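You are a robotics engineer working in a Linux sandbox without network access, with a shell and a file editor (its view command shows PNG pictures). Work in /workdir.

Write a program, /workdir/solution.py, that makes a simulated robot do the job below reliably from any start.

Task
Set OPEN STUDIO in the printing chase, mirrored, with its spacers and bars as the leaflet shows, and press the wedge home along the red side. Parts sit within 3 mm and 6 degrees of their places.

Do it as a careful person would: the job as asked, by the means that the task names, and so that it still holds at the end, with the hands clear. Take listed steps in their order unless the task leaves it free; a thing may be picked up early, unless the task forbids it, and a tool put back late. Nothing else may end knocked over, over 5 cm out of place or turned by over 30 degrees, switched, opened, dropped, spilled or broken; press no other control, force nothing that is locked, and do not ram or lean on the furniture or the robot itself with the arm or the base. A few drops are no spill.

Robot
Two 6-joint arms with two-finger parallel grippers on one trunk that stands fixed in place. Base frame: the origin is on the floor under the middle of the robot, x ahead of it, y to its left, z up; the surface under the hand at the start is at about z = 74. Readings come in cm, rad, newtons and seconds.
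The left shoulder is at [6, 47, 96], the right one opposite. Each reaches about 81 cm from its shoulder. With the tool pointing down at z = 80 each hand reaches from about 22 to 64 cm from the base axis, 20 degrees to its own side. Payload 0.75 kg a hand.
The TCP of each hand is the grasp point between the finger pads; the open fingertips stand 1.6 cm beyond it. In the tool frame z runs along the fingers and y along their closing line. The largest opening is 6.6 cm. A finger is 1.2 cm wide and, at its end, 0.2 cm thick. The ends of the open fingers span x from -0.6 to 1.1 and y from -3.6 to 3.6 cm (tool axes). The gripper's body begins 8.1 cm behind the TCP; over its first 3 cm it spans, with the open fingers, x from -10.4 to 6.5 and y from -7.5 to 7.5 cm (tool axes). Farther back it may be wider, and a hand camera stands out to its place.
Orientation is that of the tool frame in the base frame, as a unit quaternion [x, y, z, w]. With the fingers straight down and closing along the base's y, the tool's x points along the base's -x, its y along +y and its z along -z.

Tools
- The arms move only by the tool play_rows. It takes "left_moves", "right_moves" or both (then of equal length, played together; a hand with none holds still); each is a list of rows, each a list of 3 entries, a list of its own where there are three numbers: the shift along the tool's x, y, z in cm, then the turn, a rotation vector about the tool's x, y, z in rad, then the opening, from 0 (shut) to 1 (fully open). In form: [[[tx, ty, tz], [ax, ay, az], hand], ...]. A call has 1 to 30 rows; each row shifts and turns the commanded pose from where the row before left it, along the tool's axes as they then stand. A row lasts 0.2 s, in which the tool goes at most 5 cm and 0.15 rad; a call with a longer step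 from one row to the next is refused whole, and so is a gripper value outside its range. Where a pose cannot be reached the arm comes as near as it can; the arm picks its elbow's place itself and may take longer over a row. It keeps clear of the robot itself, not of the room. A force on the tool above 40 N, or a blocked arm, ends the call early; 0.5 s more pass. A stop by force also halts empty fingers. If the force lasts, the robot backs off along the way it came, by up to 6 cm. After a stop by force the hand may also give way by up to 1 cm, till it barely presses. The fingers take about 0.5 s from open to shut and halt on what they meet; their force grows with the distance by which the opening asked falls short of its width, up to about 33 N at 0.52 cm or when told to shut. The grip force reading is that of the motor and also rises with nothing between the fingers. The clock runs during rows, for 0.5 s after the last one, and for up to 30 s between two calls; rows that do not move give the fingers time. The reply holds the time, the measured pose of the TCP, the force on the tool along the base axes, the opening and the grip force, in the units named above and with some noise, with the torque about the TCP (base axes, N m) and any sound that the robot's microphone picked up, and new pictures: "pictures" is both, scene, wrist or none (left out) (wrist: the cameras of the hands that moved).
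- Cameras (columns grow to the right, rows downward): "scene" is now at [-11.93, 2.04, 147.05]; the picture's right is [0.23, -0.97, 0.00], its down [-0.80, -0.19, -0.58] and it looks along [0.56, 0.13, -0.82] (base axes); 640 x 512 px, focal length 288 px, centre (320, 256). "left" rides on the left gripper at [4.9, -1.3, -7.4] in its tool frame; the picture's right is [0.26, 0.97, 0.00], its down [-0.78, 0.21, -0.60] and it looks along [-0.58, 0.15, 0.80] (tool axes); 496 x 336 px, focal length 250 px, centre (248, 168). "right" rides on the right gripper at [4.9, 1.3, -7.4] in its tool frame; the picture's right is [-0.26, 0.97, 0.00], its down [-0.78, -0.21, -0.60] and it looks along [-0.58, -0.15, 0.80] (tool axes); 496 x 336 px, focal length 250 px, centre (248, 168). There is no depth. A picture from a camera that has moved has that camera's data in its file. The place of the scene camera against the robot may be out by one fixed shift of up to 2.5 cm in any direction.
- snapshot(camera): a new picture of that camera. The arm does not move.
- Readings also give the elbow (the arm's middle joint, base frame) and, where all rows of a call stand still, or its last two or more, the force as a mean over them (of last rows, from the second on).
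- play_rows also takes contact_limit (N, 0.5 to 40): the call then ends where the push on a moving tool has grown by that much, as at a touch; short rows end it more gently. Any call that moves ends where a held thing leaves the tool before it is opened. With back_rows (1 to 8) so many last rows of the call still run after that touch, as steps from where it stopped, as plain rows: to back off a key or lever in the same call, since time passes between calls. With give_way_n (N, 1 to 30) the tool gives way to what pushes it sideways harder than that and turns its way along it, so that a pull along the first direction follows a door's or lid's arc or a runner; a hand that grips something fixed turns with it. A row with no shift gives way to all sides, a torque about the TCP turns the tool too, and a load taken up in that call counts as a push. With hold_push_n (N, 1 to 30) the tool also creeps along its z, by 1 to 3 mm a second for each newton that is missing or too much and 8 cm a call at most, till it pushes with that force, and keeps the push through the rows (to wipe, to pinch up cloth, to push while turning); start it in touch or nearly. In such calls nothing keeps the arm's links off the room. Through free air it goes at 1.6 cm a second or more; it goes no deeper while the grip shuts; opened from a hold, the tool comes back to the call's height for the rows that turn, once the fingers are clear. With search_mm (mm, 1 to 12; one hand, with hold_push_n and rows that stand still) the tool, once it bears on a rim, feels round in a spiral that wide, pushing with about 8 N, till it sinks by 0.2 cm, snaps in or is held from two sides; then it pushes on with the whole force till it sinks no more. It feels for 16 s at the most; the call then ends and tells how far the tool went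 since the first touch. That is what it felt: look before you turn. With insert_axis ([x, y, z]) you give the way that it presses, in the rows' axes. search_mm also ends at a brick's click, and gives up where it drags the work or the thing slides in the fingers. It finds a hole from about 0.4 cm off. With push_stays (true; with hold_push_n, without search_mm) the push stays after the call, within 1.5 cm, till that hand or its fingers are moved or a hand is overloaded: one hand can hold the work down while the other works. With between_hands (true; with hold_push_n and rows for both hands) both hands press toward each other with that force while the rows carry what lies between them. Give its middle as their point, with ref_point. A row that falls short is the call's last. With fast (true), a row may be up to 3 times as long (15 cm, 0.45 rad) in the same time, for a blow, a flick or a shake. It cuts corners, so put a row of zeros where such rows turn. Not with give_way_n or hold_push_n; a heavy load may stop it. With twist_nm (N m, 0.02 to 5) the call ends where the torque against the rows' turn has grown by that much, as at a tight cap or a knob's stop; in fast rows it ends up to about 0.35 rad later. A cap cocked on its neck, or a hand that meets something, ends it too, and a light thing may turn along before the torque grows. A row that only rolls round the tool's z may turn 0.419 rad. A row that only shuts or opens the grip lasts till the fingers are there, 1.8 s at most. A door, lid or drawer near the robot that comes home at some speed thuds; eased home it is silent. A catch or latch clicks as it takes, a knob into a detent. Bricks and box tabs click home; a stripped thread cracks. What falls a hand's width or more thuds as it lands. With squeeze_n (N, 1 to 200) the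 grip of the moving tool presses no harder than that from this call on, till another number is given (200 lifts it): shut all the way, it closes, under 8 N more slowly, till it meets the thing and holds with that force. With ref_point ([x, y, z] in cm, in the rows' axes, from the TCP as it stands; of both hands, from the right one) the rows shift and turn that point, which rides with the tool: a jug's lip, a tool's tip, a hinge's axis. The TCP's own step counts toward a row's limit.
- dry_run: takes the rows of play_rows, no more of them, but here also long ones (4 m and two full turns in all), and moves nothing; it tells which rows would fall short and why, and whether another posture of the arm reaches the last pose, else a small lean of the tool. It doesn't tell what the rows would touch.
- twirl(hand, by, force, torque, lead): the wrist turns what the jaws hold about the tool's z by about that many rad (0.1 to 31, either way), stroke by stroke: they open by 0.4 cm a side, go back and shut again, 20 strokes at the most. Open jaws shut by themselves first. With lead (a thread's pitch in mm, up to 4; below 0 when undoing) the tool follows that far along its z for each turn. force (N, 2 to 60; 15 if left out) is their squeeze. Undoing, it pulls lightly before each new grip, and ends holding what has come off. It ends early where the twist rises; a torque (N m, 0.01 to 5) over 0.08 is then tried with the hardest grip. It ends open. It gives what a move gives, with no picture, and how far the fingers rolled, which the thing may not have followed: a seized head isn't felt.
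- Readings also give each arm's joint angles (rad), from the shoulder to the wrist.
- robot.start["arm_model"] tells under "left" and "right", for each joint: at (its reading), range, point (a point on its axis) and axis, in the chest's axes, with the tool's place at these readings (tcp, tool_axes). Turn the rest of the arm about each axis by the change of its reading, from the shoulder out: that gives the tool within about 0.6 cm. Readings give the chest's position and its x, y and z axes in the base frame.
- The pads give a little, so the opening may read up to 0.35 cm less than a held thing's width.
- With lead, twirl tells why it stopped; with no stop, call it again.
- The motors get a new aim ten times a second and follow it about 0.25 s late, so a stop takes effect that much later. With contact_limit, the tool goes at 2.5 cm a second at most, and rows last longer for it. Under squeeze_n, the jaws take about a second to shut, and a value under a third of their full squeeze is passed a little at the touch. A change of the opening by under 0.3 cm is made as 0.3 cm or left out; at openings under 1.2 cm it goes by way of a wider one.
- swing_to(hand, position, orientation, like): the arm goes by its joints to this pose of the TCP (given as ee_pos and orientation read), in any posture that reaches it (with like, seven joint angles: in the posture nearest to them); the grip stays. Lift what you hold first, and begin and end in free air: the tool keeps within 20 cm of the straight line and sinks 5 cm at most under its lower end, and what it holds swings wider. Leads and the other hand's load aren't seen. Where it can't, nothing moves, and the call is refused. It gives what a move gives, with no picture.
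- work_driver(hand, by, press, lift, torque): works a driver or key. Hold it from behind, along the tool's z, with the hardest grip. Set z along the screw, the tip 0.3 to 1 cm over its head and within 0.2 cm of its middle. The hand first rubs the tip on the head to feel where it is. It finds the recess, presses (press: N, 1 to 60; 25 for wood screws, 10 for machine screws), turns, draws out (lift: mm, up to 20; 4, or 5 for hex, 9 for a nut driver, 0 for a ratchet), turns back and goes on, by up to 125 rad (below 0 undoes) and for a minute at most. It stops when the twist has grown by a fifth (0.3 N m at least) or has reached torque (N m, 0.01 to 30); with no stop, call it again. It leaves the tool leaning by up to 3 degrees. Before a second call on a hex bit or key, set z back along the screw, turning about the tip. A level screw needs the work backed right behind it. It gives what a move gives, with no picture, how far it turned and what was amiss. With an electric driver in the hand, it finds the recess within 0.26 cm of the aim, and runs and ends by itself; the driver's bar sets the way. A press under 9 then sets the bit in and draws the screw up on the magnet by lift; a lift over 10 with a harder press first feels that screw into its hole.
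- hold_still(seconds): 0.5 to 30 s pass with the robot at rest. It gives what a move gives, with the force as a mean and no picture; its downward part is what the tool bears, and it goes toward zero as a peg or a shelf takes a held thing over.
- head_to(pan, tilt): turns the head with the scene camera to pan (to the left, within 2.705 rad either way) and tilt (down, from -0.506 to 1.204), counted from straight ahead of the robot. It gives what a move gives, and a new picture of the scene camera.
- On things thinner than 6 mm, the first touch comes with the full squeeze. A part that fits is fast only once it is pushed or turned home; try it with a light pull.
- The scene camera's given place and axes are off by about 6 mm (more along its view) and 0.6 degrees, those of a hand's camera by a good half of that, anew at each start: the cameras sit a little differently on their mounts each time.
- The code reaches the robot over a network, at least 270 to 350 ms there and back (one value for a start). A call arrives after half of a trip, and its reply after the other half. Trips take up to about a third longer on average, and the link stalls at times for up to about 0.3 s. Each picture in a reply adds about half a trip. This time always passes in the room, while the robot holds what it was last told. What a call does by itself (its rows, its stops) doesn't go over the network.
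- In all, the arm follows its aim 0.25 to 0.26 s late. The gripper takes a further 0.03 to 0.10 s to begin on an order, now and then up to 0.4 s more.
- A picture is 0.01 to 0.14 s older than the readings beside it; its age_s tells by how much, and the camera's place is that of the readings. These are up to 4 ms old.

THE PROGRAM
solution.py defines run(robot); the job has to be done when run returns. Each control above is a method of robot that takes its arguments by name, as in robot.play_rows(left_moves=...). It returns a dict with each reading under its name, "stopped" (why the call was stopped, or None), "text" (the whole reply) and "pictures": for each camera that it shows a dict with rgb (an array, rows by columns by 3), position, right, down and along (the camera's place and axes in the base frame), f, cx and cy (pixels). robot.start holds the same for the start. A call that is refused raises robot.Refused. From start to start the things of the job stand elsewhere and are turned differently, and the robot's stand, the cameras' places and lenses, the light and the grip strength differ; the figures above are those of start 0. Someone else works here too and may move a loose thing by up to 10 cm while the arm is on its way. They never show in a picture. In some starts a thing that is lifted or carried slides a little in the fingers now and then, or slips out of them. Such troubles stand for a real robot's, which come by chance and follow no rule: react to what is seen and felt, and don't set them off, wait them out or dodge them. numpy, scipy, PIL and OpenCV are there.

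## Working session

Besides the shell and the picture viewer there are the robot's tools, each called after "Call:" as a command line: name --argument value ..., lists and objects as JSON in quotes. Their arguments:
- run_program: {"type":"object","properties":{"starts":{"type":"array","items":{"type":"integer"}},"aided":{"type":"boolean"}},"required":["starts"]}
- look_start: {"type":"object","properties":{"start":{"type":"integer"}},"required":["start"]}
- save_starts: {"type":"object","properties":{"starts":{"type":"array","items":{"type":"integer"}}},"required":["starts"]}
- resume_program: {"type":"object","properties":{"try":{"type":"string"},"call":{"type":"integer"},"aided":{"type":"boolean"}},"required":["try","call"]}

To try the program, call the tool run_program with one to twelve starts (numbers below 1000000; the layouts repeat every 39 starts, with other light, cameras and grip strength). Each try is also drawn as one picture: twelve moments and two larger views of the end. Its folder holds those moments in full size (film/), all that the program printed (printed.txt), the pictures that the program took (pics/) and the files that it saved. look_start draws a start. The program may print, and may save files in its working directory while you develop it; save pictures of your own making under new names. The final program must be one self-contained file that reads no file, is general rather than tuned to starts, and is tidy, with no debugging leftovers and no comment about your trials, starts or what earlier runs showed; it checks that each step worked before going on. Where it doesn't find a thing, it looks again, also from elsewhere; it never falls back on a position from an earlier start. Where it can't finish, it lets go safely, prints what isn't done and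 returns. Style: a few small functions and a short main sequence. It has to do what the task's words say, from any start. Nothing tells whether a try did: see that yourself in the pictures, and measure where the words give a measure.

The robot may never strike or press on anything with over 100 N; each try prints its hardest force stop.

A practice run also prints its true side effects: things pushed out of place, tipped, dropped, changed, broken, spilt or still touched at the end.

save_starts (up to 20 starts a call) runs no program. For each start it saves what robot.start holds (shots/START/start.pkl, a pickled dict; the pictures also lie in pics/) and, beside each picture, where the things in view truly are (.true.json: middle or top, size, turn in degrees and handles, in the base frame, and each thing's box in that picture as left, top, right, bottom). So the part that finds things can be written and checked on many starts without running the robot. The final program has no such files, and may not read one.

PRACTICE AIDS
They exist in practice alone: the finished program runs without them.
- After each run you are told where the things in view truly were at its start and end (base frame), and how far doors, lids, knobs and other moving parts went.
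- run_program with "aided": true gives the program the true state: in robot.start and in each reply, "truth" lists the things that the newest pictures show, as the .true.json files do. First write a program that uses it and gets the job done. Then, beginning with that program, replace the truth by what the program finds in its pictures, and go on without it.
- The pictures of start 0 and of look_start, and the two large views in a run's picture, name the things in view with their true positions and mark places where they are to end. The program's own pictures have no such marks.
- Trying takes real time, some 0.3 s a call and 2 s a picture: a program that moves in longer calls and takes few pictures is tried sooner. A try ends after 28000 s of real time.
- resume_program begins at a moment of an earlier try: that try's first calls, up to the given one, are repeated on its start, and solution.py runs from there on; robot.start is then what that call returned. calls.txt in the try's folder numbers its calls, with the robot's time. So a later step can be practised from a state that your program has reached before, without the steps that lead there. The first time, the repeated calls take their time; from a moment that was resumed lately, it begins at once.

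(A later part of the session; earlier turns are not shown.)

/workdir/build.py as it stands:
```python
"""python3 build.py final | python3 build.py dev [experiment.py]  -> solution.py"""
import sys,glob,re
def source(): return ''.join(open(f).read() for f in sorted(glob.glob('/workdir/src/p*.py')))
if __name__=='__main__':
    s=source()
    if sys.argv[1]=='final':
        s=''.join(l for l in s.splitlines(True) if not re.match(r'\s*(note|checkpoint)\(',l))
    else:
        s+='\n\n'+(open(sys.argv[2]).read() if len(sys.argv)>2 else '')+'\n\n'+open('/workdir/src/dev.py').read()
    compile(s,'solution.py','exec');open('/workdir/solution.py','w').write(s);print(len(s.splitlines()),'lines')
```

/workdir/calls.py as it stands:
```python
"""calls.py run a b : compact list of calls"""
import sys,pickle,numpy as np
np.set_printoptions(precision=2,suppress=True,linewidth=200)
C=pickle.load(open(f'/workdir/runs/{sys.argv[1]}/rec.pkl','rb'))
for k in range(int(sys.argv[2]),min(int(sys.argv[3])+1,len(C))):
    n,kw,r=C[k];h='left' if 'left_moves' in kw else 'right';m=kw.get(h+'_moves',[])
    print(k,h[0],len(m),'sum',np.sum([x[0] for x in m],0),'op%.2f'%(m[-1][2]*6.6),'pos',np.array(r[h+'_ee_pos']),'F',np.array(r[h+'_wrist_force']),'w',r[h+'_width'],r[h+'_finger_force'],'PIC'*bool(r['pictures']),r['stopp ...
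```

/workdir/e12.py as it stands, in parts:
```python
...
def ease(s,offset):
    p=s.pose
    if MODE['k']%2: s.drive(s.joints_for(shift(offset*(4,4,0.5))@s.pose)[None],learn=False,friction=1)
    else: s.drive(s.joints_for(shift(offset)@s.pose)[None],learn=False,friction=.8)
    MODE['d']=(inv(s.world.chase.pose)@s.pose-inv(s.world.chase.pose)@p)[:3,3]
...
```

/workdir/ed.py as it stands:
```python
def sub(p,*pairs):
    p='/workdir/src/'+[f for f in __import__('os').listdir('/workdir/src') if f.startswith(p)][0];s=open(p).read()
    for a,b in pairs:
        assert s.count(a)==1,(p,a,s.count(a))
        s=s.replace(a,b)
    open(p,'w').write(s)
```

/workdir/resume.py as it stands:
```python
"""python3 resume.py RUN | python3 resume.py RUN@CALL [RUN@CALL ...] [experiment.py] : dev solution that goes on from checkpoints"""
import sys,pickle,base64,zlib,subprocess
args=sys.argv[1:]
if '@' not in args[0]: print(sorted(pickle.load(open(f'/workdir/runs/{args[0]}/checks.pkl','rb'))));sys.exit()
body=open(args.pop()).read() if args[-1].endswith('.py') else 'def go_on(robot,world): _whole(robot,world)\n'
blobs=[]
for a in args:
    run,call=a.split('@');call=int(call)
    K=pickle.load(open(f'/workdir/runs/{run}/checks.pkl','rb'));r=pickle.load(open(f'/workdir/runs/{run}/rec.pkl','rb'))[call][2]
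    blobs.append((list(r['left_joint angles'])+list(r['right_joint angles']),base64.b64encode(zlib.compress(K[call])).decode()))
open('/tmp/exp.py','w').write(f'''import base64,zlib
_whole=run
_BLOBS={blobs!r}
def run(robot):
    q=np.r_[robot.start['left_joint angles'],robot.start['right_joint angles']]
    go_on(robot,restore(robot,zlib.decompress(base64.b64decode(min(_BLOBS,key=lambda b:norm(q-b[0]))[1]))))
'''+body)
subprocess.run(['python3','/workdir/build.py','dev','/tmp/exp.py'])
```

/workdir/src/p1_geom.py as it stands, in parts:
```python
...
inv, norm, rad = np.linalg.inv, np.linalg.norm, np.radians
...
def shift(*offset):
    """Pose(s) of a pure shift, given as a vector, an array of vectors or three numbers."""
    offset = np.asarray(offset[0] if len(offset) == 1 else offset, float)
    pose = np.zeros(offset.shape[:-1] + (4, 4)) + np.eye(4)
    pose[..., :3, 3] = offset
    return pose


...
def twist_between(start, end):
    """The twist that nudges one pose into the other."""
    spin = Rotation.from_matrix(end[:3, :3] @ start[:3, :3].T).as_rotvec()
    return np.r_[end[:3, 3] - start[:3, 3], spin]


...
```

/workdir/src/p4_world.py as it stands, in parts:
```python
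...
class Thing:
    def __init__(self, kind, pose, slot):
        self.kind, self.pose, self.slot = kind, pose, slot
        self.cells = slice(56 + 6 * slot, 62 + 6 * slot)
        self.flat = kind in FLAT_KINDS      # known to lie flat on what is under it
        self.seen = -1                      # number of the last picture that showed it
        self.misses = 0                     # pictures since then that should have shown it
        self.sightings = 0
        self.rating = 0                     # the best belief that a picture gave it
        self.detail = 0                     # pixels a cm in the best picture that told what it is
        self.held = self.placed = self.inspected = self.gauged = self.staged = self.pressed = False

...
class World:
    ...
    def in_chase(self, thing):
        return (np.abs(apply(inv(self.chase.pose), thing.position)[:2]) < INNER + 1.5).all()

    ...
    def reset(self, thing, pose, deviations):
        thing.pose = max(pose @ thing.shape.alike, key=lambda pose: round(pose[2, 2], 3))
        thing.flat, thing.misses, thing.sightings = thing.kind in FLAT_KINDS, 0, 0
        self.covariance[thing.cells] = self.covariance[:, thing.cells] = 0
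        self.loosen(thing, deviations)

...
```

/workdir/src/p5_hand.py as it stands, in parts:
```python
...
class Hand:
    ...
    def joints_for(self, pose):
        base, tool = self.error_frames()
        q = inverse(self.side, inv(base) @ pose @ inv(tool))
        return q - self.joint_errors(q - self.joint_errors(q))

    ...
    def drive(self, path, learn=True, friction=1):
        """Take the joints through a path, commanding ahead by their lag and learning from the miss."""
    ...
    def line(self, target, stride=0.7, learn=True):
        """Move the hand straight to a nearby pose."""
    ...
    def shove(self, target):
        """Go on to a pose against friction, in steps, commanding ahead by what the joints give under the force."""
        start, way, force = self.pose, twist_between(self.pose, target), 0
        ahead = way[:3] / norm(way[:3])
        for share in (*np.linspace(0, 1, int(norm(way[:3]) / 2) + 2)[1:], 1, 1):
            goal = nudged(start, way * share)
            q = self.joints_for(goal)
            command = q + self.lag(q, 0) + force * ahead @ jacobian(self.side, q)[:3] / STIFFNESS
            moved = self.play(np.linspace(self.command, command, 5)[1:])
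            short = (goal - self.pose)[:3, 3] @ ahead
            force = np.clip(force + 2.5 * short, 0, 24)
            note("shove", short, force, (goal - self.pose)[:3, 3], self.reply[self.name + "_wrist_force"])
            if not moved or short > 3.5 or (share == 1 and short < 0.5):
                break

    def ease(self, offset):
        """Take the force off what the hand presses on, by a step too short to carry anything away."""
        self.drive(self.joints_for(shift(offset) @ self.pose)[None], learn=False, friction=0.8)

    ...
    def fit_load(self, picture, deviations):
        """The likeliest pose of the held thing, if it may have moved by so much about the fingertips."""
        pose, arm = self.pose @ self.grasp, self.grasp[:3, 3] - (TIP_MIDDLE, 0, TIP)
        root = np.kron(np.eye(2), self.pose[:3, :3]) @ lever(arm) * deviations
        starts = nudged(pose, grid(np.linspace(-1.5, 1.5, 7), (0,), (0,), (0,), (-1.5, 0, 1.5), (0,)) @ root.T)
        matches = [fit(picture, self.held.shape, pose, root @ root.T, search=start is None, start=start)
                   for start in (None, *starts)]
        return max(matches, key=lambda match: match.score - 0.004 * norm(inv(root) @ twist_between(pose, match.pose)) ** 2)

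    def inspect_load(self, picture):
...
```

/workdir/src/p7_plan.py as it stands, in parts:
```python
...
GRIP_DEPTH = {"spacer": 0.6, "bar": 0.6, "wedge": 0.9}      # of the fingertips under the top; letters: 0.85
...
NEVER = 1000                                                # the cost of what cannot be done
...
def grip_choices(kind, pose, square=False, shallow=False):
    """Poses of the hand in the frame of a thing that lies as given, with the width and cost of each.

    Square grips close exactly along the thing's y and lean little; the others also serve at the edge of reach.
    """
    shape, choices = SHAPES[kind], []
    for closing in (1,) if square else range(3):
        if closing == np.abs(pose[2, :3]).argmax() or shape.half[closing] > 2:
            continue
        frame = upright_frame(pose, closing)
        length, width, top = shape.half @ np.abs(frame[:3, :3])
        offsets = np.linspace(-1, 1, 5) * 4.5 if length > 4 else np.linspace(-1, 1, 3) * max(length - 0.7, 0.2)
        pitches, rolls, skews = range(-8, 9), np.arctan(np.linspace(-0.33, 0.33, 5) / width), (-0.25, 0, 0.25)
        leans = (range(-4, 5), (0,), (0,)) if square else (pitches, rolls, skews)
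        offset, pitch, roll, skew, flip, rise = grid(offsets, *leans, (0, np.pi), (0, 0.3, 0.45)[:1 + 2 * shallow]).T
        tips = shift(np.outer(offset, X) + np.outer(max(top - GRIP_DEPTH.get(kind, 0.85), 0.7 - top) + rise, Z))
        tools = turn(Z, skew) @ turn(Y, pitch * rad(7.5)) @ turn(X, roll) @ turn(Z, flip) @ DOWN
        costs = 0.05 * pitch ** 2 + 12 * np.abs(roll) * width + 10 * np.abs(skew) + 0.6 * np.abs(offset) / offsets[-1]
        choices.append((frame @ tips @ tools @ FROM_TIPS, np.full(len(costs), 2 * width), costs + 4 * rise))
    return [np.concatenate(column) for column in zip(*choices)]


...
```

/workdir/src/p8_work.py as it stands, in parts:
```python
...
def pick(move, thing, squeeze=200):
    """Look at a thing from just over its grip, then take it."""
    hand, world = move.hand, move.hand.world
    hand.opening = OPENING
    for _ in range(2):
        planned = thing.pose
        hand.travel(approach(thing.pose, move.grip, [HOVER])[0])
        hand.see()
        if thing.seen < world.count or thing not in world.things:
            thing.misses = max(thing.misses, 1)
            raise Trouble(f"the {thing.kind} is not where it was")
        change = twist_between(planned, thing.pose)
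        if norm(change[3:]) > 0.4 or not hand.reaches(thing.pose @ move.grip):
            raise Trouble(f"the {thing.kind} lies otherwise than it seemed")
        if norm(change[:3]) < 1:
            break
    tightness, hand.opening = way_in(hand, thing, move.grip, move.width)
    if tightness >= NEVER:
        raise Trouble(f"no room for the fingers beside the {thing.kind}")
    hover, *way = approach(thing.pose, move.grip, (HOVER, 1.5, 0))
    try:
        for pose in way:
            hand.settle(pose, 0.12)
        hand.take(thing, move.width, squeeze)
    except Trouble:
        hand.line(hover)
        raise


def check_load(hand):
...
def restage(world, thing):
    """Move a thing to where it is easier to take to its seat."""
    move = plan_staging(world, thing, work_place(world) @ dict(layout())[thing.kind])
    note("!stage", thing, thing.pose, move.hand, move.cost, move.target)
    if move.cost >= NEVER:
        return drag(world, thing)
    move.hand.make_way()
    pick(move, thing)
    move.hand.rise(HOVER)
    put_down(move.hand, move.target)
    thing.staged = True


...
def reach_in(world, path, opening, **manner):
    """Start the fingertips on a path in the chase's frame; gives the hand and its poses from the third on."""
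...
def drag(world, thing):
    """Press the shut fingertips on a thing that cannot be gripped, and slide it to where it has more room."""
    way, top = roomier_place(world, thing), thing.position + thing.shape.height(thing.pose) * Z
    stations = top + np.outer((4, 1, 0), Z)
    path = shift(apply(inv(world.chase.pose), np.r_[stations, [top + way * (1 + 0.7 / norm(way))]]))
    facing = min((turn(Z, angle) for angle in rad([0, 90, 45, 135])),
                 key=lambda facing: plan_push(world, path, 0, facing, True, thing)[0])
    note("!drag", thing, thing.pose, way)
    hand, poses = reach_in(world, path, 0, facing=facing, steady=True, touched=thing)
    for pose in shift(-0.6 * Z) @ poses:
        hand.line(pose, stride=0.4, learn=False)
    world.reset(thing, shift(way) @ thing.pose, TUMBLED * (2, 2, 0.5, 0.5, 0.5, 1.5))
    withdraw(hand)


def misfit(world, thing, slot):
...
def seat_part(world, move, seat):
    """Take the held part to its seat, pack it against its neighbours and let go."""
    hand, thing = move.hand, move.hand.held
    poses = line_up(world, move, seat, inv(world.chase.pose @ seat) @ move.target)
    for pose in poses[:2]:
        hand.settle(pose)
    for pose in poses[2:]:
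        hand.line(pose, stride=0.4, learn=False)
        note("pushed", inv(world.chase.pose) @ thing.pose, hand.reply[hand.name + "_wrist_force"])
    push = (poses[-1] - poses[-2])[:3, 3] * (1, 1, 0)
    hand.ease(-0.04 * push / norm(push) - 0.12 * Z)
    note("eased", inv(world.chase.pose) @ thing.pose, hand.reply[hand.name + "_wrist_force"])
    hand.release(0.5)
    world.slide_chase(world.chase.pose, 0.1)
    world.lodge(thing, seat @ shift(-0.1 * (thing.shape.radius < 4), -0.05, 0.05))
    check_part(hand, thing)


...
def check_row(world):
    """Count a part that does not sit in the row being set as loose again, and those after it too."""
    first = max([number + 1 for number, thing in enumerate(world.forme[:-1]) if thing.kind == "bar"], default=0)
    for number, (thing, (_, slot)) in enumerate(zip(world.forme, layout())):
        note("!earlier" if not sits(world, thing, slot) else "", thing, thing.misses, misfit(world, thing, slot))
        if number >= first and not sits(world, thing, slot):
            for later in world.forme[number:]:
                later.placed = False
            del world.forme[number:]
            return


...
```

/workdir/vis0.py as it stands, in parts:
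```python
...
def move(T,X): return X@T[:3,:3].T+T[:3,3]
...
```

```bash
cd /workdir && python3 calls.py 030_start14 561 600 | cut -c1-170; sed -n 75,140p src/p2_shapes.py
```

```text
561 l 1 sum [0 0 0] op6.60 pos [33.87 -3.93 81.59] F [-4.5 10.2  0. ] w 6.58 0.0 PIC   
562 l 17 sum [-3.99 -1.41 -0.25] op6.60 pos [35.35 -0.56 81.19] F [ 6.  -9.7 -1.7] w 6.58 0.0    
563 l 1 sum [0 0 0] op6.60 pos [35.33 -0.56 81.2 ] F [  5.3 -10.1  -2.2] w 6.58 0.2 PIC   
564 l 2 sum [0. 0. 0.] op0.00 pos [35.29 -0.45 81.22] F [ 5.4 -9.1 -2.1] w 0.0 23.2    
565 l 6 sum [-0.65  0.71  4.58] op0.00 pos [34.95 -0.53 78.04] F [-0.9  1.2  1.9] w 0.0 23.2    
566 l 2 sum [ 0.61 -0.78 -1.26] op0.00 pos [35.2  -0.46 78.11] F [-1.6  2.8 -1.6] w 0.0 23.5    
567 l 5 sum [-1.07  0.34  2.75] op0.00 pos [35.29 -0.66 77.25] F [-3.8  4.3  9.8] w 0.0 23.3    
568 l 7 sum [0.88 1.91 0.09] op0.00 pos [35.28 -0.68 77.25] F [ 4.3 -0.5  9.9] w 0.0 23.0    
569 l 5 sum [ 1.16 -2.28 -6.31] op0.00 pos [34.89 -1.17 80.81] F [-0.9  0.1 -4.1] w 0.0 22.8    
570 l 4 sum [ 0.85  0.29 -2.5 ] op6.60 pos [34.94 -1.2  83.46] F [ 0.2  0.  -3.6] w 6.61 0.0    
571 l 1 sum [0 0 0] op6.60 pos [34.95 -1.27 83.59] F [ 1.2  0.4 -3.6] w 6.61 0.0 PIC   
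572 l 4 sum [-2.2  -0.04  4.2 ] op6.60 pos [35.18 -0.42 81.15] F [ 0.2 -0.5  2.3] w 6.61 0.0    
573 l 1 sum [0 0 0] op6.60 pos [35.17 -0.41 81.11] F [ 0.8 -1.   2. ] w 6.61 0.0 PIC   
574 l 2 sum [-0.  0.  0.] op0.00 pos [35.13 -0.34 80.98] F [-0.8  1.4  1.4] w 0.0 23.9    
575 l 6 sum [0.48 0.11 2.55] op0.00 pos [35.15 -0.72 78.27] F [-3.4  5.9  1.8] w 0.0 23.2    
576 l 2 sum [-0.46 -0.08 -0.36] op0.00 pos [35.22 -0.57 78.24] F [ 2.9 -5.7 -1.8] w 0.0 24.3    
577 l 2 sum [0.08 0.06 0.03] op0.00 pos [35.06 -0.52 78.02] F [ 3.5 -4.9 -0.5] w 0.0 23.9    
578 l 2 sum [ 0.33 -0.29 -0.34] op0.00 pos [35.12 -0.4  77.99] F [-1.   1.9 -1.2] w 0.0 23.5    
579 l 2 sum [ 0.06  0.04 -0.04] op0.00 pos [35.09 -0.44 78.04] F [-1.8  2.4 -2.2] w 0.0 23.4    
580 l 2 sum [ 0.02 -0.05 -0.03] op0.00 pos [35.16 -0.54 78.19] F [-2.6  2.9 -1.3] w 0.0 24.3    
581 l 5 sum [-0.97  0.22  2.66] op0.00 pos [35.15 -0.58 77.26] F [-3.9  6.5 10.4] w 0.0 23.7    
582 l 6 sum [0.9  1.89 0.12] op0.00 pos [35.14 -0.65 77.26] F [ 4.6  1.1 13.3] w 0.0 23.4    
583 l 5 sum [ 1.05 -2.2  -6.28] op0.00 pos [34.99 -0.66 80.72] F [ 1.8 -0.4 -3. ] w 0.0 23.9    
584 l 4 sum [ 0.35  0.1  -2.42] op6.60 pos [35.   -0.64 83.22] F [ 1.1 -0.2 -4.3] w 6.58 0.1    
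585 l 1 sum [0 0 0] op6.60 pos [35.   -0.66 83.26] F [ 1.7 -1.5 -3.5] w 6.58 0.0 PIC   
586 l 3 sum [-1.14 -0.24  3.6 ] op6.60 pos [35.24 -0.63 81.05] F [-5.4  7.7  1.6] w 6.58 0.0    
587 l 1 sum [0 0 0] op6.60 pos [35.27 -0.67 81.03] F [-5.4  7.2  0.8] w 6.58 0.0 PIC   
588 l 2 sum [-0.  0.  0.] op0.00 pos [35.33 -0.83 81.04] F [ 0.7 -1.7  0.1] w 0.0 23.9    
589 l 6 sum [-0.61  0.66  3.45] op0.00 pos [35.22 -0.59 78.11] F [ 0.  -0.3  2.1] w 0.0 23.8    
590 l 2 sum [ 0.39 -0.33 -1.06] op0.00 pos [35.07 -0.52 78.04] F [-0.3  0.4 -0.1] w 0.0 24.2    
591 l 2 sum [ 0.2  -0.13 -0.02] op0.00 pos [35.22 -0.69 78.3 ] F [-4.   6.7  0.7] w 0.0 24.3    
592 l 2 sum [-0.26  0.17  0.16] op0.00 pos [35.19 -0.65 78.3 ] F [ 0.4 -0.3  0.8] w 0.0 23.6    
593 l 2 sum [-0.01  0.    0.05] op0.00 pos [35.18 -0.64 78.3 ] F [0.9 0.8 0.1] w 0.0 23.5    
594 l 2 sum [-0.02  0.01  0.04] op0.00 pos [35.06 -0.53 78.04] F [ 5.2 -7.  -2. ] w 0.0 23.9    
595 l 5 sum [-0.57  0.38  2.52] op0.00 pos [34.97 -0.7  77.27] F [-4.7  7.1 13.4] w 0.0 24.3    
596 l 6 sum [0.68 1.55 0.09] op0.00 pos [34.97 -0.75 77.27] F [ 4.5  0.1 13.3] w 0.0 24.0    
597 l 5 sum [ 1.13 -2.07 -6.3 ] op0.00 pos [34.92 -0.94 80.68] F [ 0.5 -0.4 -4.4] w 0.0 24.0    
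598 l 4 sum [ 0.55  0.02 -2.41] op6.60 pos [34.91 -1.09 83.09] F [ 1.4  0.1 -4.2] w 6.61 0.2    
599 l 1 sum [0 0 0] op6.60 pos [34.91 -1.1  83.13] F [ 0.6 -0.4 -3.3] w 6.61 0.1 PIC   
600 l 30 sum [-0.74  0.36  3.5 ] op6.60 pos [35.46 -1.13 81.43] F [-5.   7.3  0.8] w 6.61 0.0    
        """A letter that has fallen over shows its brown body instead of its face."""
        return "brown" if self.glyph is not None and pose[2, 2] < 0.7 else self.colour

    def height(self, pose):
        """How far the thing reaches above and below its middle."""
        return np.abs(pose[..., 2, :3]) @ self.half


def letter_shape(letter):
    a, loops = LETTER_WIDTH[letter] / 2, glyph_loops(letter)
    edges = prism_edges(rectangle(a, 1.7), -FACE, SHOULDER, -1) + sum((loop_edges(l, FACE, 1) for l in loops), [])
    boxes = [((-a, -1.7, -FACE), (a, 1.7, SHOULDER)), ((0.08 - a, -1.57, 0), (a - 0.08, 1.57, FACE))]
    size = np.array([int(2 * a / PIXEL), 21])
    bitmap = np.zeros(size[::-1] * 8, np.uint8)
    cv2.fillPoly(bitmap, [np.int32(np.round((np.array(l) / PIXEL + size / 2) * 8 - 0.5)) for l in loops], 255)
    glyph = cv2.GaussianBlur(cv2.resize(np.float32(bitmap), size, interpolation=cv2.INTER_AREA), (0, 0), 0.5)
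    alike = (UPRIGHT, HALF_TURN) if letter in "OINS" else (UPRIGHT,)
    return Shape((2 * a, 3.4, 2.3), "light", edges, boxes, alike, glyph)


def wedge_shape():
    profile = [(-0.5, -1.35), (0.5, -1.35), (0.7, -0.7), (0.7, 1.35), (-0.7, 1.35), (-0.7, -0.7)]
    edges = [(*np.roll(edge[:4], 1, 1), 1) for edge in prism_edges(profile, -6.8, 6.8)]
    boxes = [((-6.8, -0.5, -1.35), (6.8, 0.5, 1.35)), ((-6.8, -0.7, -0.7), (6.8, 0.7, 1.35))]
    return Shape((13.6, 1.4, 2.7), "red", edges, boxes)


def chase_shape():
    """A floor and four walls, chamfered inside; the red wall is at -y."""
    (a, b), (c, d), chamfer = INNER + 1.2, INNER, 0.2
    lip, foot = loop_edges(rectangle(c, d)[::-1], RIM - chamfer), loop_edges(rectangle(c, d), FLOOR)
    red = [(*lip[2][:3], Y, 1), (lip[2][1], lip[2][0], Y, Z, 0), (*foot[0][:4], -1)]
    edges = prism_edges(rectangle(a, b), -RIM, RIM) + lip[:2] + lip[3:] + foot[1:] + red
    boxes = [((-a, -b, -RIM), (a, b, FLOOR))]
    for c, d, top in ((c, d, RIM - chamfer), (c + chamfer, d + chamfer, RIM)):
        boxes += [((-a, -b, -RIM), (-c, b, top)), ((c, -b, -RIM), (a, b, top)),
                  ((-a, -b, -RIM), (a, -d, top)), ((-a, d, -RIM), (a, b, top))]
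    return Shape((2 * a, 2 * b, 2 * RIM), "frame", edges, boxes, (UPRIGHT,))


def leaflet_shape():
    """The leaning sheet with its stand, as a flight of thin boxes."""
    low, high = (-5.6, -14.8), (1.8, 14.8)
    corners = [(-21, *low), (21, *low), (21, *high), (-21, *high)]
    front = np.cross(X, np.subtract(corners[2], corners[1]))
    edges = [(a, b, front, -front, 1) for a, b in zip(corners, corners[1:] + corners[:1])]
    steps = np.linspace(low, high, 9)
    boxes = [((-21, a[0], a[1]), (21, b[0] + 0.4, b[1])) for a, b in zip(steps, steps[1:])]
    return Shape((42, 11.5, 29.6), "paper", edges, boxes + [((-18, -2, -14.8), (18, 5.75, 8))], (UPRIGHT,))


def rolls(axis, count):
    return [flip @ turn(axis, 2 * np.pi * k / count) for k in range(count) for flip in (UPRIGHT, HALF_TURN)]


SHAPES = {letter: letter_shape(letter) for letter in LETTER_WIDTH} | {
    "spacer": Shape((1.8, 3.4, 1.7), "steel", alike=rolls(Y, 2)),
    "bar": Shape((13.6, 1.7, 1.7), "wood", alike=rolls(X, 4)),
    "wedge": wedge_shape(),
    "chase": chase_shape(),
    "letter board": Shape((22, 15, MAT_HEIGHT), "grey"),
    "bar board": Shape((17, 15, MAT_HEIGHT), "grey"),
    "leaflet": leaflet_shape()}


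# ---------------------------------------------------------------- shape of the hand
```

```bash
cd /workdir
python3 - <<'E'
from ed import sub
sub('p5',
("""        self.drive(self.joints_for(shift(offset) @ self.pose)[None], learn=False, friction=0.8)""",
 """        self.drive(self.joints_for(shift(offset) @ self.pose)[None], learn=False)"""),
("""int(norm(way[:3]) / 2) + 2)[1:], 1, 1):""","""int(norm(way[:3]) / 2) + 2)[1:], 1, 1, 1, 1):"""),
("""        return max(matches, key=lambda match: match.score - 0.004 * norm(inv(root) @ twist_between(pose, match.pose)) ** 2)
""","""        moves = [norm(inv(root) @ twist_between(pose, match.pose)) for match in matches]
        return matches[np.argmax([match.score - 0.004 * move ** 2 for match, move in zip(matches, moves)])]
"""))
sub('p4',
("self.gauged = self.staged = self.pressed = False","self.gauged = self.staged = self.cramped = self.pressed = False"))
sub('p7',
("""        tips = shift(np.outer(offset, X) + np.outer(max(top - GRIP_DEPTH.get(kind, 0.85), 0.7 - top) + rise, Z))
""","""        height = np.minimum(max(top - GRIP_DEPTH.get(kind, 0.85), 0.7 - top) + rise, top - 0.3)
        tips = shift(np.outer(offset, X) + np.outer(height, Z))
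"""))
sub('p8',
("""    except Trouble:
        hand.line(hover)
        raise
""","""    except Trouble:
        thing.cramped = thing.fallen and world.in_chase(thing)
        hand.line(hover)
        raise
"""),
("""    if move.cost >= NEVER:
        return drag(world, thing)""","""    if move.cost >= NEVER or thing.cramped:
        return drag(world, thing)"""),
("np.r_[stations, [top + way * (1 + 0.7 / norm(way))]]","np.r_[stations, [top + way * (1 + 0.3 / norm(way))]]"),
("""    hand, poses = reach_in(world, path, 0, facing=facing, steady=True, touched=thing)
    for pose in shift(-0.6 * Z) @ poses:
        hand.line(pose, stride=0.4, learn=False)
    world.reset(""","""    hand, poses = reach_in(world, path, 0, facing=facing, steady=True, touched=thing)
    touch, end = shift(-0.4 * Z) @ poses
    hand.line(touch, stride=0.4, learn=False)
    hand.shove(end)
    hand.ease(0 * Z)
    thing.cramped = False
    world.reset("""),
("hand.ease(-0.04 * push / norm(push) - 0.12 * Z)","hand.ease(-0.16 * push / norm(push) - 0.06 * Z)"),
("""                later.placed = False
""","""                later.placed = later.gauged = False
"""))
E
python3 resume.py 030_start14; python3 resume.py 033_start13; ls runs | tail -20; cat runs/033_start13/printed.txt; head -5 runs/033_start13/calls.txt
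```

```text
[69, 80, 91, 116, 143, 157, 166, 201, 226, 257, 282, 309, 339, 350, 377, 395, 428, 459, 495, 521, 557, 561, 571, 585, 599, 616, 635, 646, 663, 665, 680, 694, 708, 721, 730, 742, 744, 754, 767, 781, 783, 785, 800]
[]
025_start3
026_start36
027_start0
028_start1
029_start3
030_start10
030_start11
030_start12
030_start13
030_start14
030_start15
030_start16
030_start4
030_start5
030_start7
030_start8
030_start9
031_start13
032_start13
033_start13
0 [ 0.03 -0.   -0.02] [0.3, -1.0, 8.5] true(-0.2,-0.2,0.1 y0 t0) ch[36. (-3.38,-1.06,1.57 y-0.1 t157.4) [-1.0, 1.5, -0.2]
1 [-0.1  -0.03  0.07] [4.7, -5.9, -3.6] true(-0.2,-0.2,0.1 y0 t0) ch[36. (-3.49,-1.03,1.73 y-180.0 t157.8) [4.0, -5.2, -3.3]
  90 !trouble the I does not sit in the fingers as it should
0 [-0.03  0.03 -0.02] [2.1, -1.0, 6.1] true(-0.2,-0.2,0.1 y1 t0) ch[36. (-3.42,-1.03,1.62 y-180.0 t159.1) [-2.8, 2.4, -0.4]
1 [-0.13  0.04  0.01] [5.3, -5.2, -4.2] true(-0.2,-0.2,0.1 y1 t0) ch[36. (-3.39,-0.95,1.78 y179.7 t157.6) [4.0, -5.3, -3.4]
0 [-0.03  0.02  0.01] [-0.9, -0.5, 6.5] true(-0.3,-0.2,0.1 y-2 t0) ch[36 (-3.48,-0.89,1.47 y179.9 t159.6) [0.1, 0.6, 2.2]
1 [-0.13  0.03  0.07] [4.1, -5.3, -4.0] true(-0.1,-0.2,0.1 y0 t0) ch[36. (-3.53,-1.03,1.71 y-180.0 t158.2) [3.2, -5.2, -3.6]
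0 [-0.01  0.01 -0.09] [-0.4, -0.2, 5.2] true(-0.2,-0.2,0.1 y0 t0) ch[36. (-3.30,-0.98,1.54 y-179.3 t157.9) [1.6, -2.0, 1.3]
1 [-0.12 -0.08  0.04] [4.5, -5.9, -3.8] true(-0.1,-0.2,0.1 y0 t0) ch[36. (-3.37,-1.08,1.72 y-179.7 t156.9) [2.7, -3.1, -3.8]
0 [0.05 0.02 0.02] [-1.4, -0.1, 5.0] true(-0.1,-0.2,0.1 y0 t0) ch[36. (-3.32,-0.93,1.60 y180.0 t158.1) [-0.6, 0.2, 3.8]
1 [-0.07 -0.09  0.01] [5.0, -6.0, -3.9] true(-0.2,-0.2,0.1 y0 t0) ch[36. (-3.31,-1.10,1.65 y-179.8 t157.6) [5.0, -5.5, -3.2]
0 [ 0.04 -0.01 -0.07] [0.7, -0.7, 5.1] true(-2.2,-0.3,-0.5 y-1 t90) ch[ (-3.21,-0.91,1.64 y179.3 t157.3) [1.3, -1.9, 1.2]
1003 !earlier I#3 2 [-0.1  -0.05  0.05  0.    0.    0.  ]
1016 !trouble the fingers missed the I
1048 !trouble the left hand has met something
1105 !resync [-0.    0.02  0.01 -0.   -0.01  0.  ]
1177 !resync [-0.    0.02  0.   -0.   -0.01 -0.  ]
1217 !resync [ 0.    0.02  0.   -0.   -0.02  0.  ]
1287 !resync [-0.    0.02 -0.    0.   -0.01 -0.  ]
1312 !earlier bar#18 0 [-1.02 -0.12  0.03  0.02  0.   -0.01]
1314 !resync [ 0.    0.02  0.   -0.   -0.01  0.  ]
1355 !resync [-0.    0.02 -0.   -0.   -0.01  0.  ]
1454 !resync [-0.    0.02 -0.   -0.   -0.01 -0.  ]
1477 !earlier bar#18 0 [-1.03 -0.12  0.03  0.02 -0.   -0.01]
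calls 1478 pics 248 real 3934s cpu 557s clock 4286
1 0.9 s play_rows
2 2.1 s play_rows
3 9.1 s play_rows
4 10.2 s play_rows
5 13.2 s play_rows
```

```bash
cd /workdir && python3 resume.py 030_start14@557
```

```text
2280 lines
```

Call:
resume_program --try "030_start14" --call 557 --aided true

```text
start 14: the program ran to its end; ended at 2332 s after 413 calls; force stops 1, the hardest at 40 N; side effects: none; picture: runs/034_start14/film.png
truly, at the start (base frame, cm): printing chase middle [52.2, -6.0, 74.8], turned -90.0 degrees; metal spacer middle [46.2, -17.3, 75.6], turned -112.0 degrees; letter o block middle [55.9, 17.0, 76.0], turned -90.0 degrees; letter p block middle [40.3, 7.5, 75.2], turned 82.0 degrees; letter e block middle [65.5, 20.5, 75.2], turned -94.0 degrees; letter n block middle [39.2, 29.0, 75.2], turned 56.0 degrees; metal spacer middle [43.1, -26.8, 75.3], turned 38.0 degrees; spacing bar middle [58.4, -25.7, 75.6], turned -90.0 degrees; letter s block middle [48.5, 21.7, 76.0], turned -90.0 degrees; letter t block middle [55.9, 6.9, 76.0], turned -90.0 degrees; letter u block middle [43.0, 13.5, 75.6], turned -123.0 degrees; letter d block middle [56.4, 33.8, 75.2], turned 16.0 degrees; letter i block middle [60.6, 21.0, 75.2], turned -173.0 degrees; letter o block middle [50.7, 11.6, 76.0], turned -2.0 degrees; spacing bar middle [54.3, -25.7, 75.6], turned -90.0 degrees; locking wedge middle [50.3, -25.7, 76.1], turned -90.0 degrees
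truly, at the end (base frame, cm): printing chase middle [50.4, -6.3, 74.8], turned -91.0 degrees; metal spacer middle [54.7, -0.5, 75.2], turned -91.0 degrees; letter o block middle [49.6, -0.9, 75.6], turned -91.0 degrees; letter p block middle [54.6, -7.6, 75.6], turned -91.0 degrees; letter e block middle [54.6, -5.3, 75.6], turned -91.0 degrees; letter n block middle [54.7, -2.9, 75.6], turned -91.0 degrees; metal spacer middle [54.5, -12.4, 75.2], turned -91.0 degrees; spacing bar middle [46.9, -6.3, 75.2], turned -91.0 degrees; letter s block middle [49.4, -12.1, 75.6], turned -91.0 degrees; letter t block middle [49.4, -9.8, 75.6], turned -91.0 degrees; letter u block middle [49.5, -7.4, 75.6], turned -91.0 degrees; letter d block middle [49.5, -4.9, 75.6], turned -91.0 degrees; letter i block middle [49.6, -2.9, 75.6], turned -91.0 degrees; letter o block middle [54.5, -10.1, 75.6], turned -91.0 degrees; spacing bar middle [52.0, -6.4, 75.2], turned 89.0 degrees; locking wedge middle [45.4, -6.3, 75.7], turned -91.0 degrees
   0 !earlier I#3 2 [-0.1  -0.05  0.05 -0.    0.   -0.  ]
  34 !trouble no room for the fingers beside the I
 185 !trouble the wedge is not where it was
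 239 !cut short stopped in row 6 (left hand): the force on the tool passed its limit at 40 N (the readings are
 245 !earlier wedge#20 0 [ 0.71 -0.27  0.42 -0.   -0.09 -0.  ]
 247 !resync [-0.01  0.    0.03  0.03 -0.04 -0.02]
 276 !earlier wedge#20 0 [ 0.04 -0.58 -0.08 -0.47  0.    0.  ]
 289 !trouble no room for the fingers beside the wedge
 313 !trouble the wedge lay too awkwardly to be passed on
Not done: could not set the wedge, part 15 of 15 (the wedge is not where it was).
calls 414 pics 70 real 1168s cpu 129s clock 2332
```

```bash
cd /workdir && grep '!' runs/034_start14/log.txt | cut -c1-190; grep -n "snap\|click" runs/034_start14/log.txt | head
```

```text
   0 !earlier I#3 2 [-0.1  -0.05  0.05 -0.    0.   -0.  ]
   9 !stage I#3 (35.38,-2.28,74.88 y89.3 t88.1) None 1000 None
   9 !drag I#3 (35.38,-2.28,74.88 y89.3 t88.1) [-0.93 -0.37  0.  ]
  29 !stage I#3 (34.79,-2.52,75.14 y45.8 t88.3) left 48.30 (37.42,6.22,74.75 y-89.2 t90.0)
  34 !trouble no room for the fingers beside the I
  34 !stage I#3 (34.78,-2.56,75.04 y102.2 t90.0) left 49.79 (37.42,6.22,74.75 y-32.8 t90.0)
  51 !stage I#3 (37.35,6.26,74.70 y60.5 t93.7) left 42.97 (30.42,6.22,74.75 y105.5 t90.0)
  65 !stage I#3 (30.39,6.12,74.76 y85.0 t89.6) left 5.86 (33.92,9.72,75.36 y-92.8 t11.5)
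 108 !examine I#3 0.83 0.83 [ 0.03 -0.    0.05  0.01  0.01 -0.  ]
 108 !set I#3 left 2.15 [-0.16 -0.56  0.06 -0.    0.   -0.01] True true(-0.2,-0.6,0.1 y0 t0) ch[36.2, -6.3]-90
 141 !examine O#9 0.83 0.84 [-0.02  0.02  0.07  0.02  0.01 -0.  ]
 141 !set O#9 left 2.34 [-0.13 -0.6   0.07  0.    0.   -0.01] True true(-0.1,-0.5,0.1 y-1 t0) ch[36.3, -6.3]-90
 168 !examine bar#19 0.92 0.93 [-0.03  0.01  0.06 -0.    0.02  0.  ]
 168 !set bar#19 right 1.88 [ 0.11 -1.04  0.04 -0.   -0.    0.01] True true(-0.0,-1.0,0.0 y0 t0) ch[36.3, -6.3]-90
 183 !pushed bar#19 [-0.06 -0.15 -0.01  0.    0.    0.  ] True true(-0.1,-0.1,0.0 y0 t0) ch[36.3, -6.3]-90
 185 !trouble the wedge is not where it was
 187 !handover (47.62,-29.49,75.67 y-100.3 t97.0) right 2.50 (4.15,1.58,0.00 y-0.0 t90.0) (33.00,8.47,78.50 y-175.3 t35.0)
 201 !taking (33.18,8.59,78.72 y-174.9 t35.0) left 0.80 (-0.75,0.00,1.89 y-0.0 t165.0)
 229 !examine wedge#20 0.76 0.72 [ 0.04 -0.13  0.65 -0.08  0.04  0.01]
 229 !set wedge#20 left 0.80 [ 0.34 -0.11  0.05 -0.   -0.   -0.01] False true(0.3,-0.1,0.7 y-1 t175) ch[36.3, -6.3]-90
 237 !press 12 (0.09,-4.98,3.03 y179.9 t164.8) [-2.0, 5.6, 14.7]
 238 !press 20 (0.30,-4.72,2.96 y-180.0 t164.4) [-8.1, 17.8, 21.3]
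 239 !cut short stopped in row 6 (left hand): the force on the tool passed its limit at 40 N (the readings are from after the stop); the commanded pose is now the measured one []
 239 !press 30 (0.46,-4.46,3.09 y-179.8 t164.0) [1.1, -1.5, -0.5]
 245 !examine wedge#20 0.64 0.74 [ 0.01  0.77  0.44 -0.09  0.01 -0.  ]
 245 !pressed [ 0.71 -0.27  0.42 -0.   -0.09 -0.  ] False true(0.5,-0.1,0.7 y0 t175) ch[36.3, -6.3]-90
 245 !earlier wedge#20 0 [ 0.71 -0.27  0.42 -0.   -0.09 -0.  ]
 247 !resync [-0.01  0.    0.03  0.03 -0.04 -0.02]
 276 !examine wedge#20 0.67 0.79 [-0.45 -0.05 -0.06  0.01  0.47  0.  ]
 276 !set wedge#20 right 0.60 [ 0.04 -0.58 -0.08 -0.47  0.    0.  ] True true(-0.1,-0.1,0.0 y0 t180) ch[36.3, -6.3]-90
 276 !earlier wedge#20 0 [ 0.04 -0.58 -0.08 -0.47  0.    0.  ]
 276 !stage wedge#20 (30.96,-7.40,75.65 y-91.5 t26.8) None 1000 None
 276 !drag wedge#20 (30.96,-7.40,75.65 y-91.5 t26.8) [-0.08 -2.5   0.  ]
 287 !stage wedge#20 (30.89,-8.29,75.60 y-91.7 t29.0) right 7.70 (33.92,-25.28,75.45 y134.2 t0.0)
 289 !trouble no room for the fingers beside the wedge
 289 !stage wedge#20 (30.92,-8.15,75.54 y-91.7 t28.2) None 1000 None
 289 !drag wedge#20 (30.92,-8.15,75.54 y-91.7 t28.2) [-0.07 -2.5   0.  ]
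 301 !handover (30.53,-8.17,75.58 y-92.0 t41.7) None 1000 None None
 301 !stage wedge#20 (30.53,-8.17,75.58 y-92.0 t41.7) None 1000 None
 301 !drag wedge#20 (30.53,-8.17,75.58 y-92.0 t41.7) [-2.5   0.07  0.  ]
 313 !trouble the wedge lay too awkwardly to be passed on
 313 !handover (30.65,-7.45,76.22 y-91.8 t74.7) left 1.39 (-4.15,-1.58,0.00 y180.0 t90.0) (33.00,8.43,78.50 y-166.7 t35.0)
 317 !trouble the wedge is not where it was
 322 !handover (30.63,-7.44,76.21 y-91.9 t73.6) left 1.39 (-4.15,-1.58,0.00 y180.0 t90.0) (33.00,8.43,78.50 y-166.8 t35.0)
 327 !trouble the wedge is not where it was
 332 !handover (30.63,-7.42,76.19 y-92.0 t73.1) left 1.39 (-4.15,-1.58,0.00 y180.0 t90.0) (33.00,8.44,78.50 y-166.8 t35.0)
 337 !trouble the wedge is not where it was
 342 !handover (30.62,-7.42,76.19 y-91.9 t73.5) left 1.39 (-4.15,-1.58,0.00 y180.0 t90.0) (33.00,8.45,78.50 y-166.8 t35.0)
 347 !trouble the wedge is not where it was
 352 !handover (30.61,-7.42,76.18 y-91.9 t73.8) left 1.39 (-4.15,-1.58,0.00 y180.0 t90.0) (33.00,8.45,78.50 y-166.7 t35.0)
 357 !trouble the wedge is not where it was
 362 !handover (30.60,-7.42,76.19 y-91.9 t74.3) left 1.39 (-4.15,-1.58,0.00 y180.0 t90.0) (33.00,8.45,78.50 y-166.7 t35.0)
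 367 !trouble the wedge is not where it was
 372 !handover (30.60,-7.43,76.18 y-91.8 t74.7) left 1.43 (-4.15,-1.58,0.00 y180.0 t90.0) (33.00,8.45,78.50 y-166.7 t35.0)
 377 !trouble the wedge is not where it was
 382 !handover (30.60,-7.42,76.18 y-91.9 t74.6) left 1.45 (-4.15,-1.58,0.00 y180.0 t90.0) (33.00,8.45,78.50 y-166.7 t35.0)
 387 !trouble the wedge is not where it was
 389 !chase (36.47,-7.55,74.81 y-91.6 t0.2) (51.92,-7.78,74.80 y-91.2 t0.2)
 411 !chase (50.62,-7.95,74.80 y-92.2 t0.2) (51.92,-7.78,74.80 y-91.2 t0.2)
```

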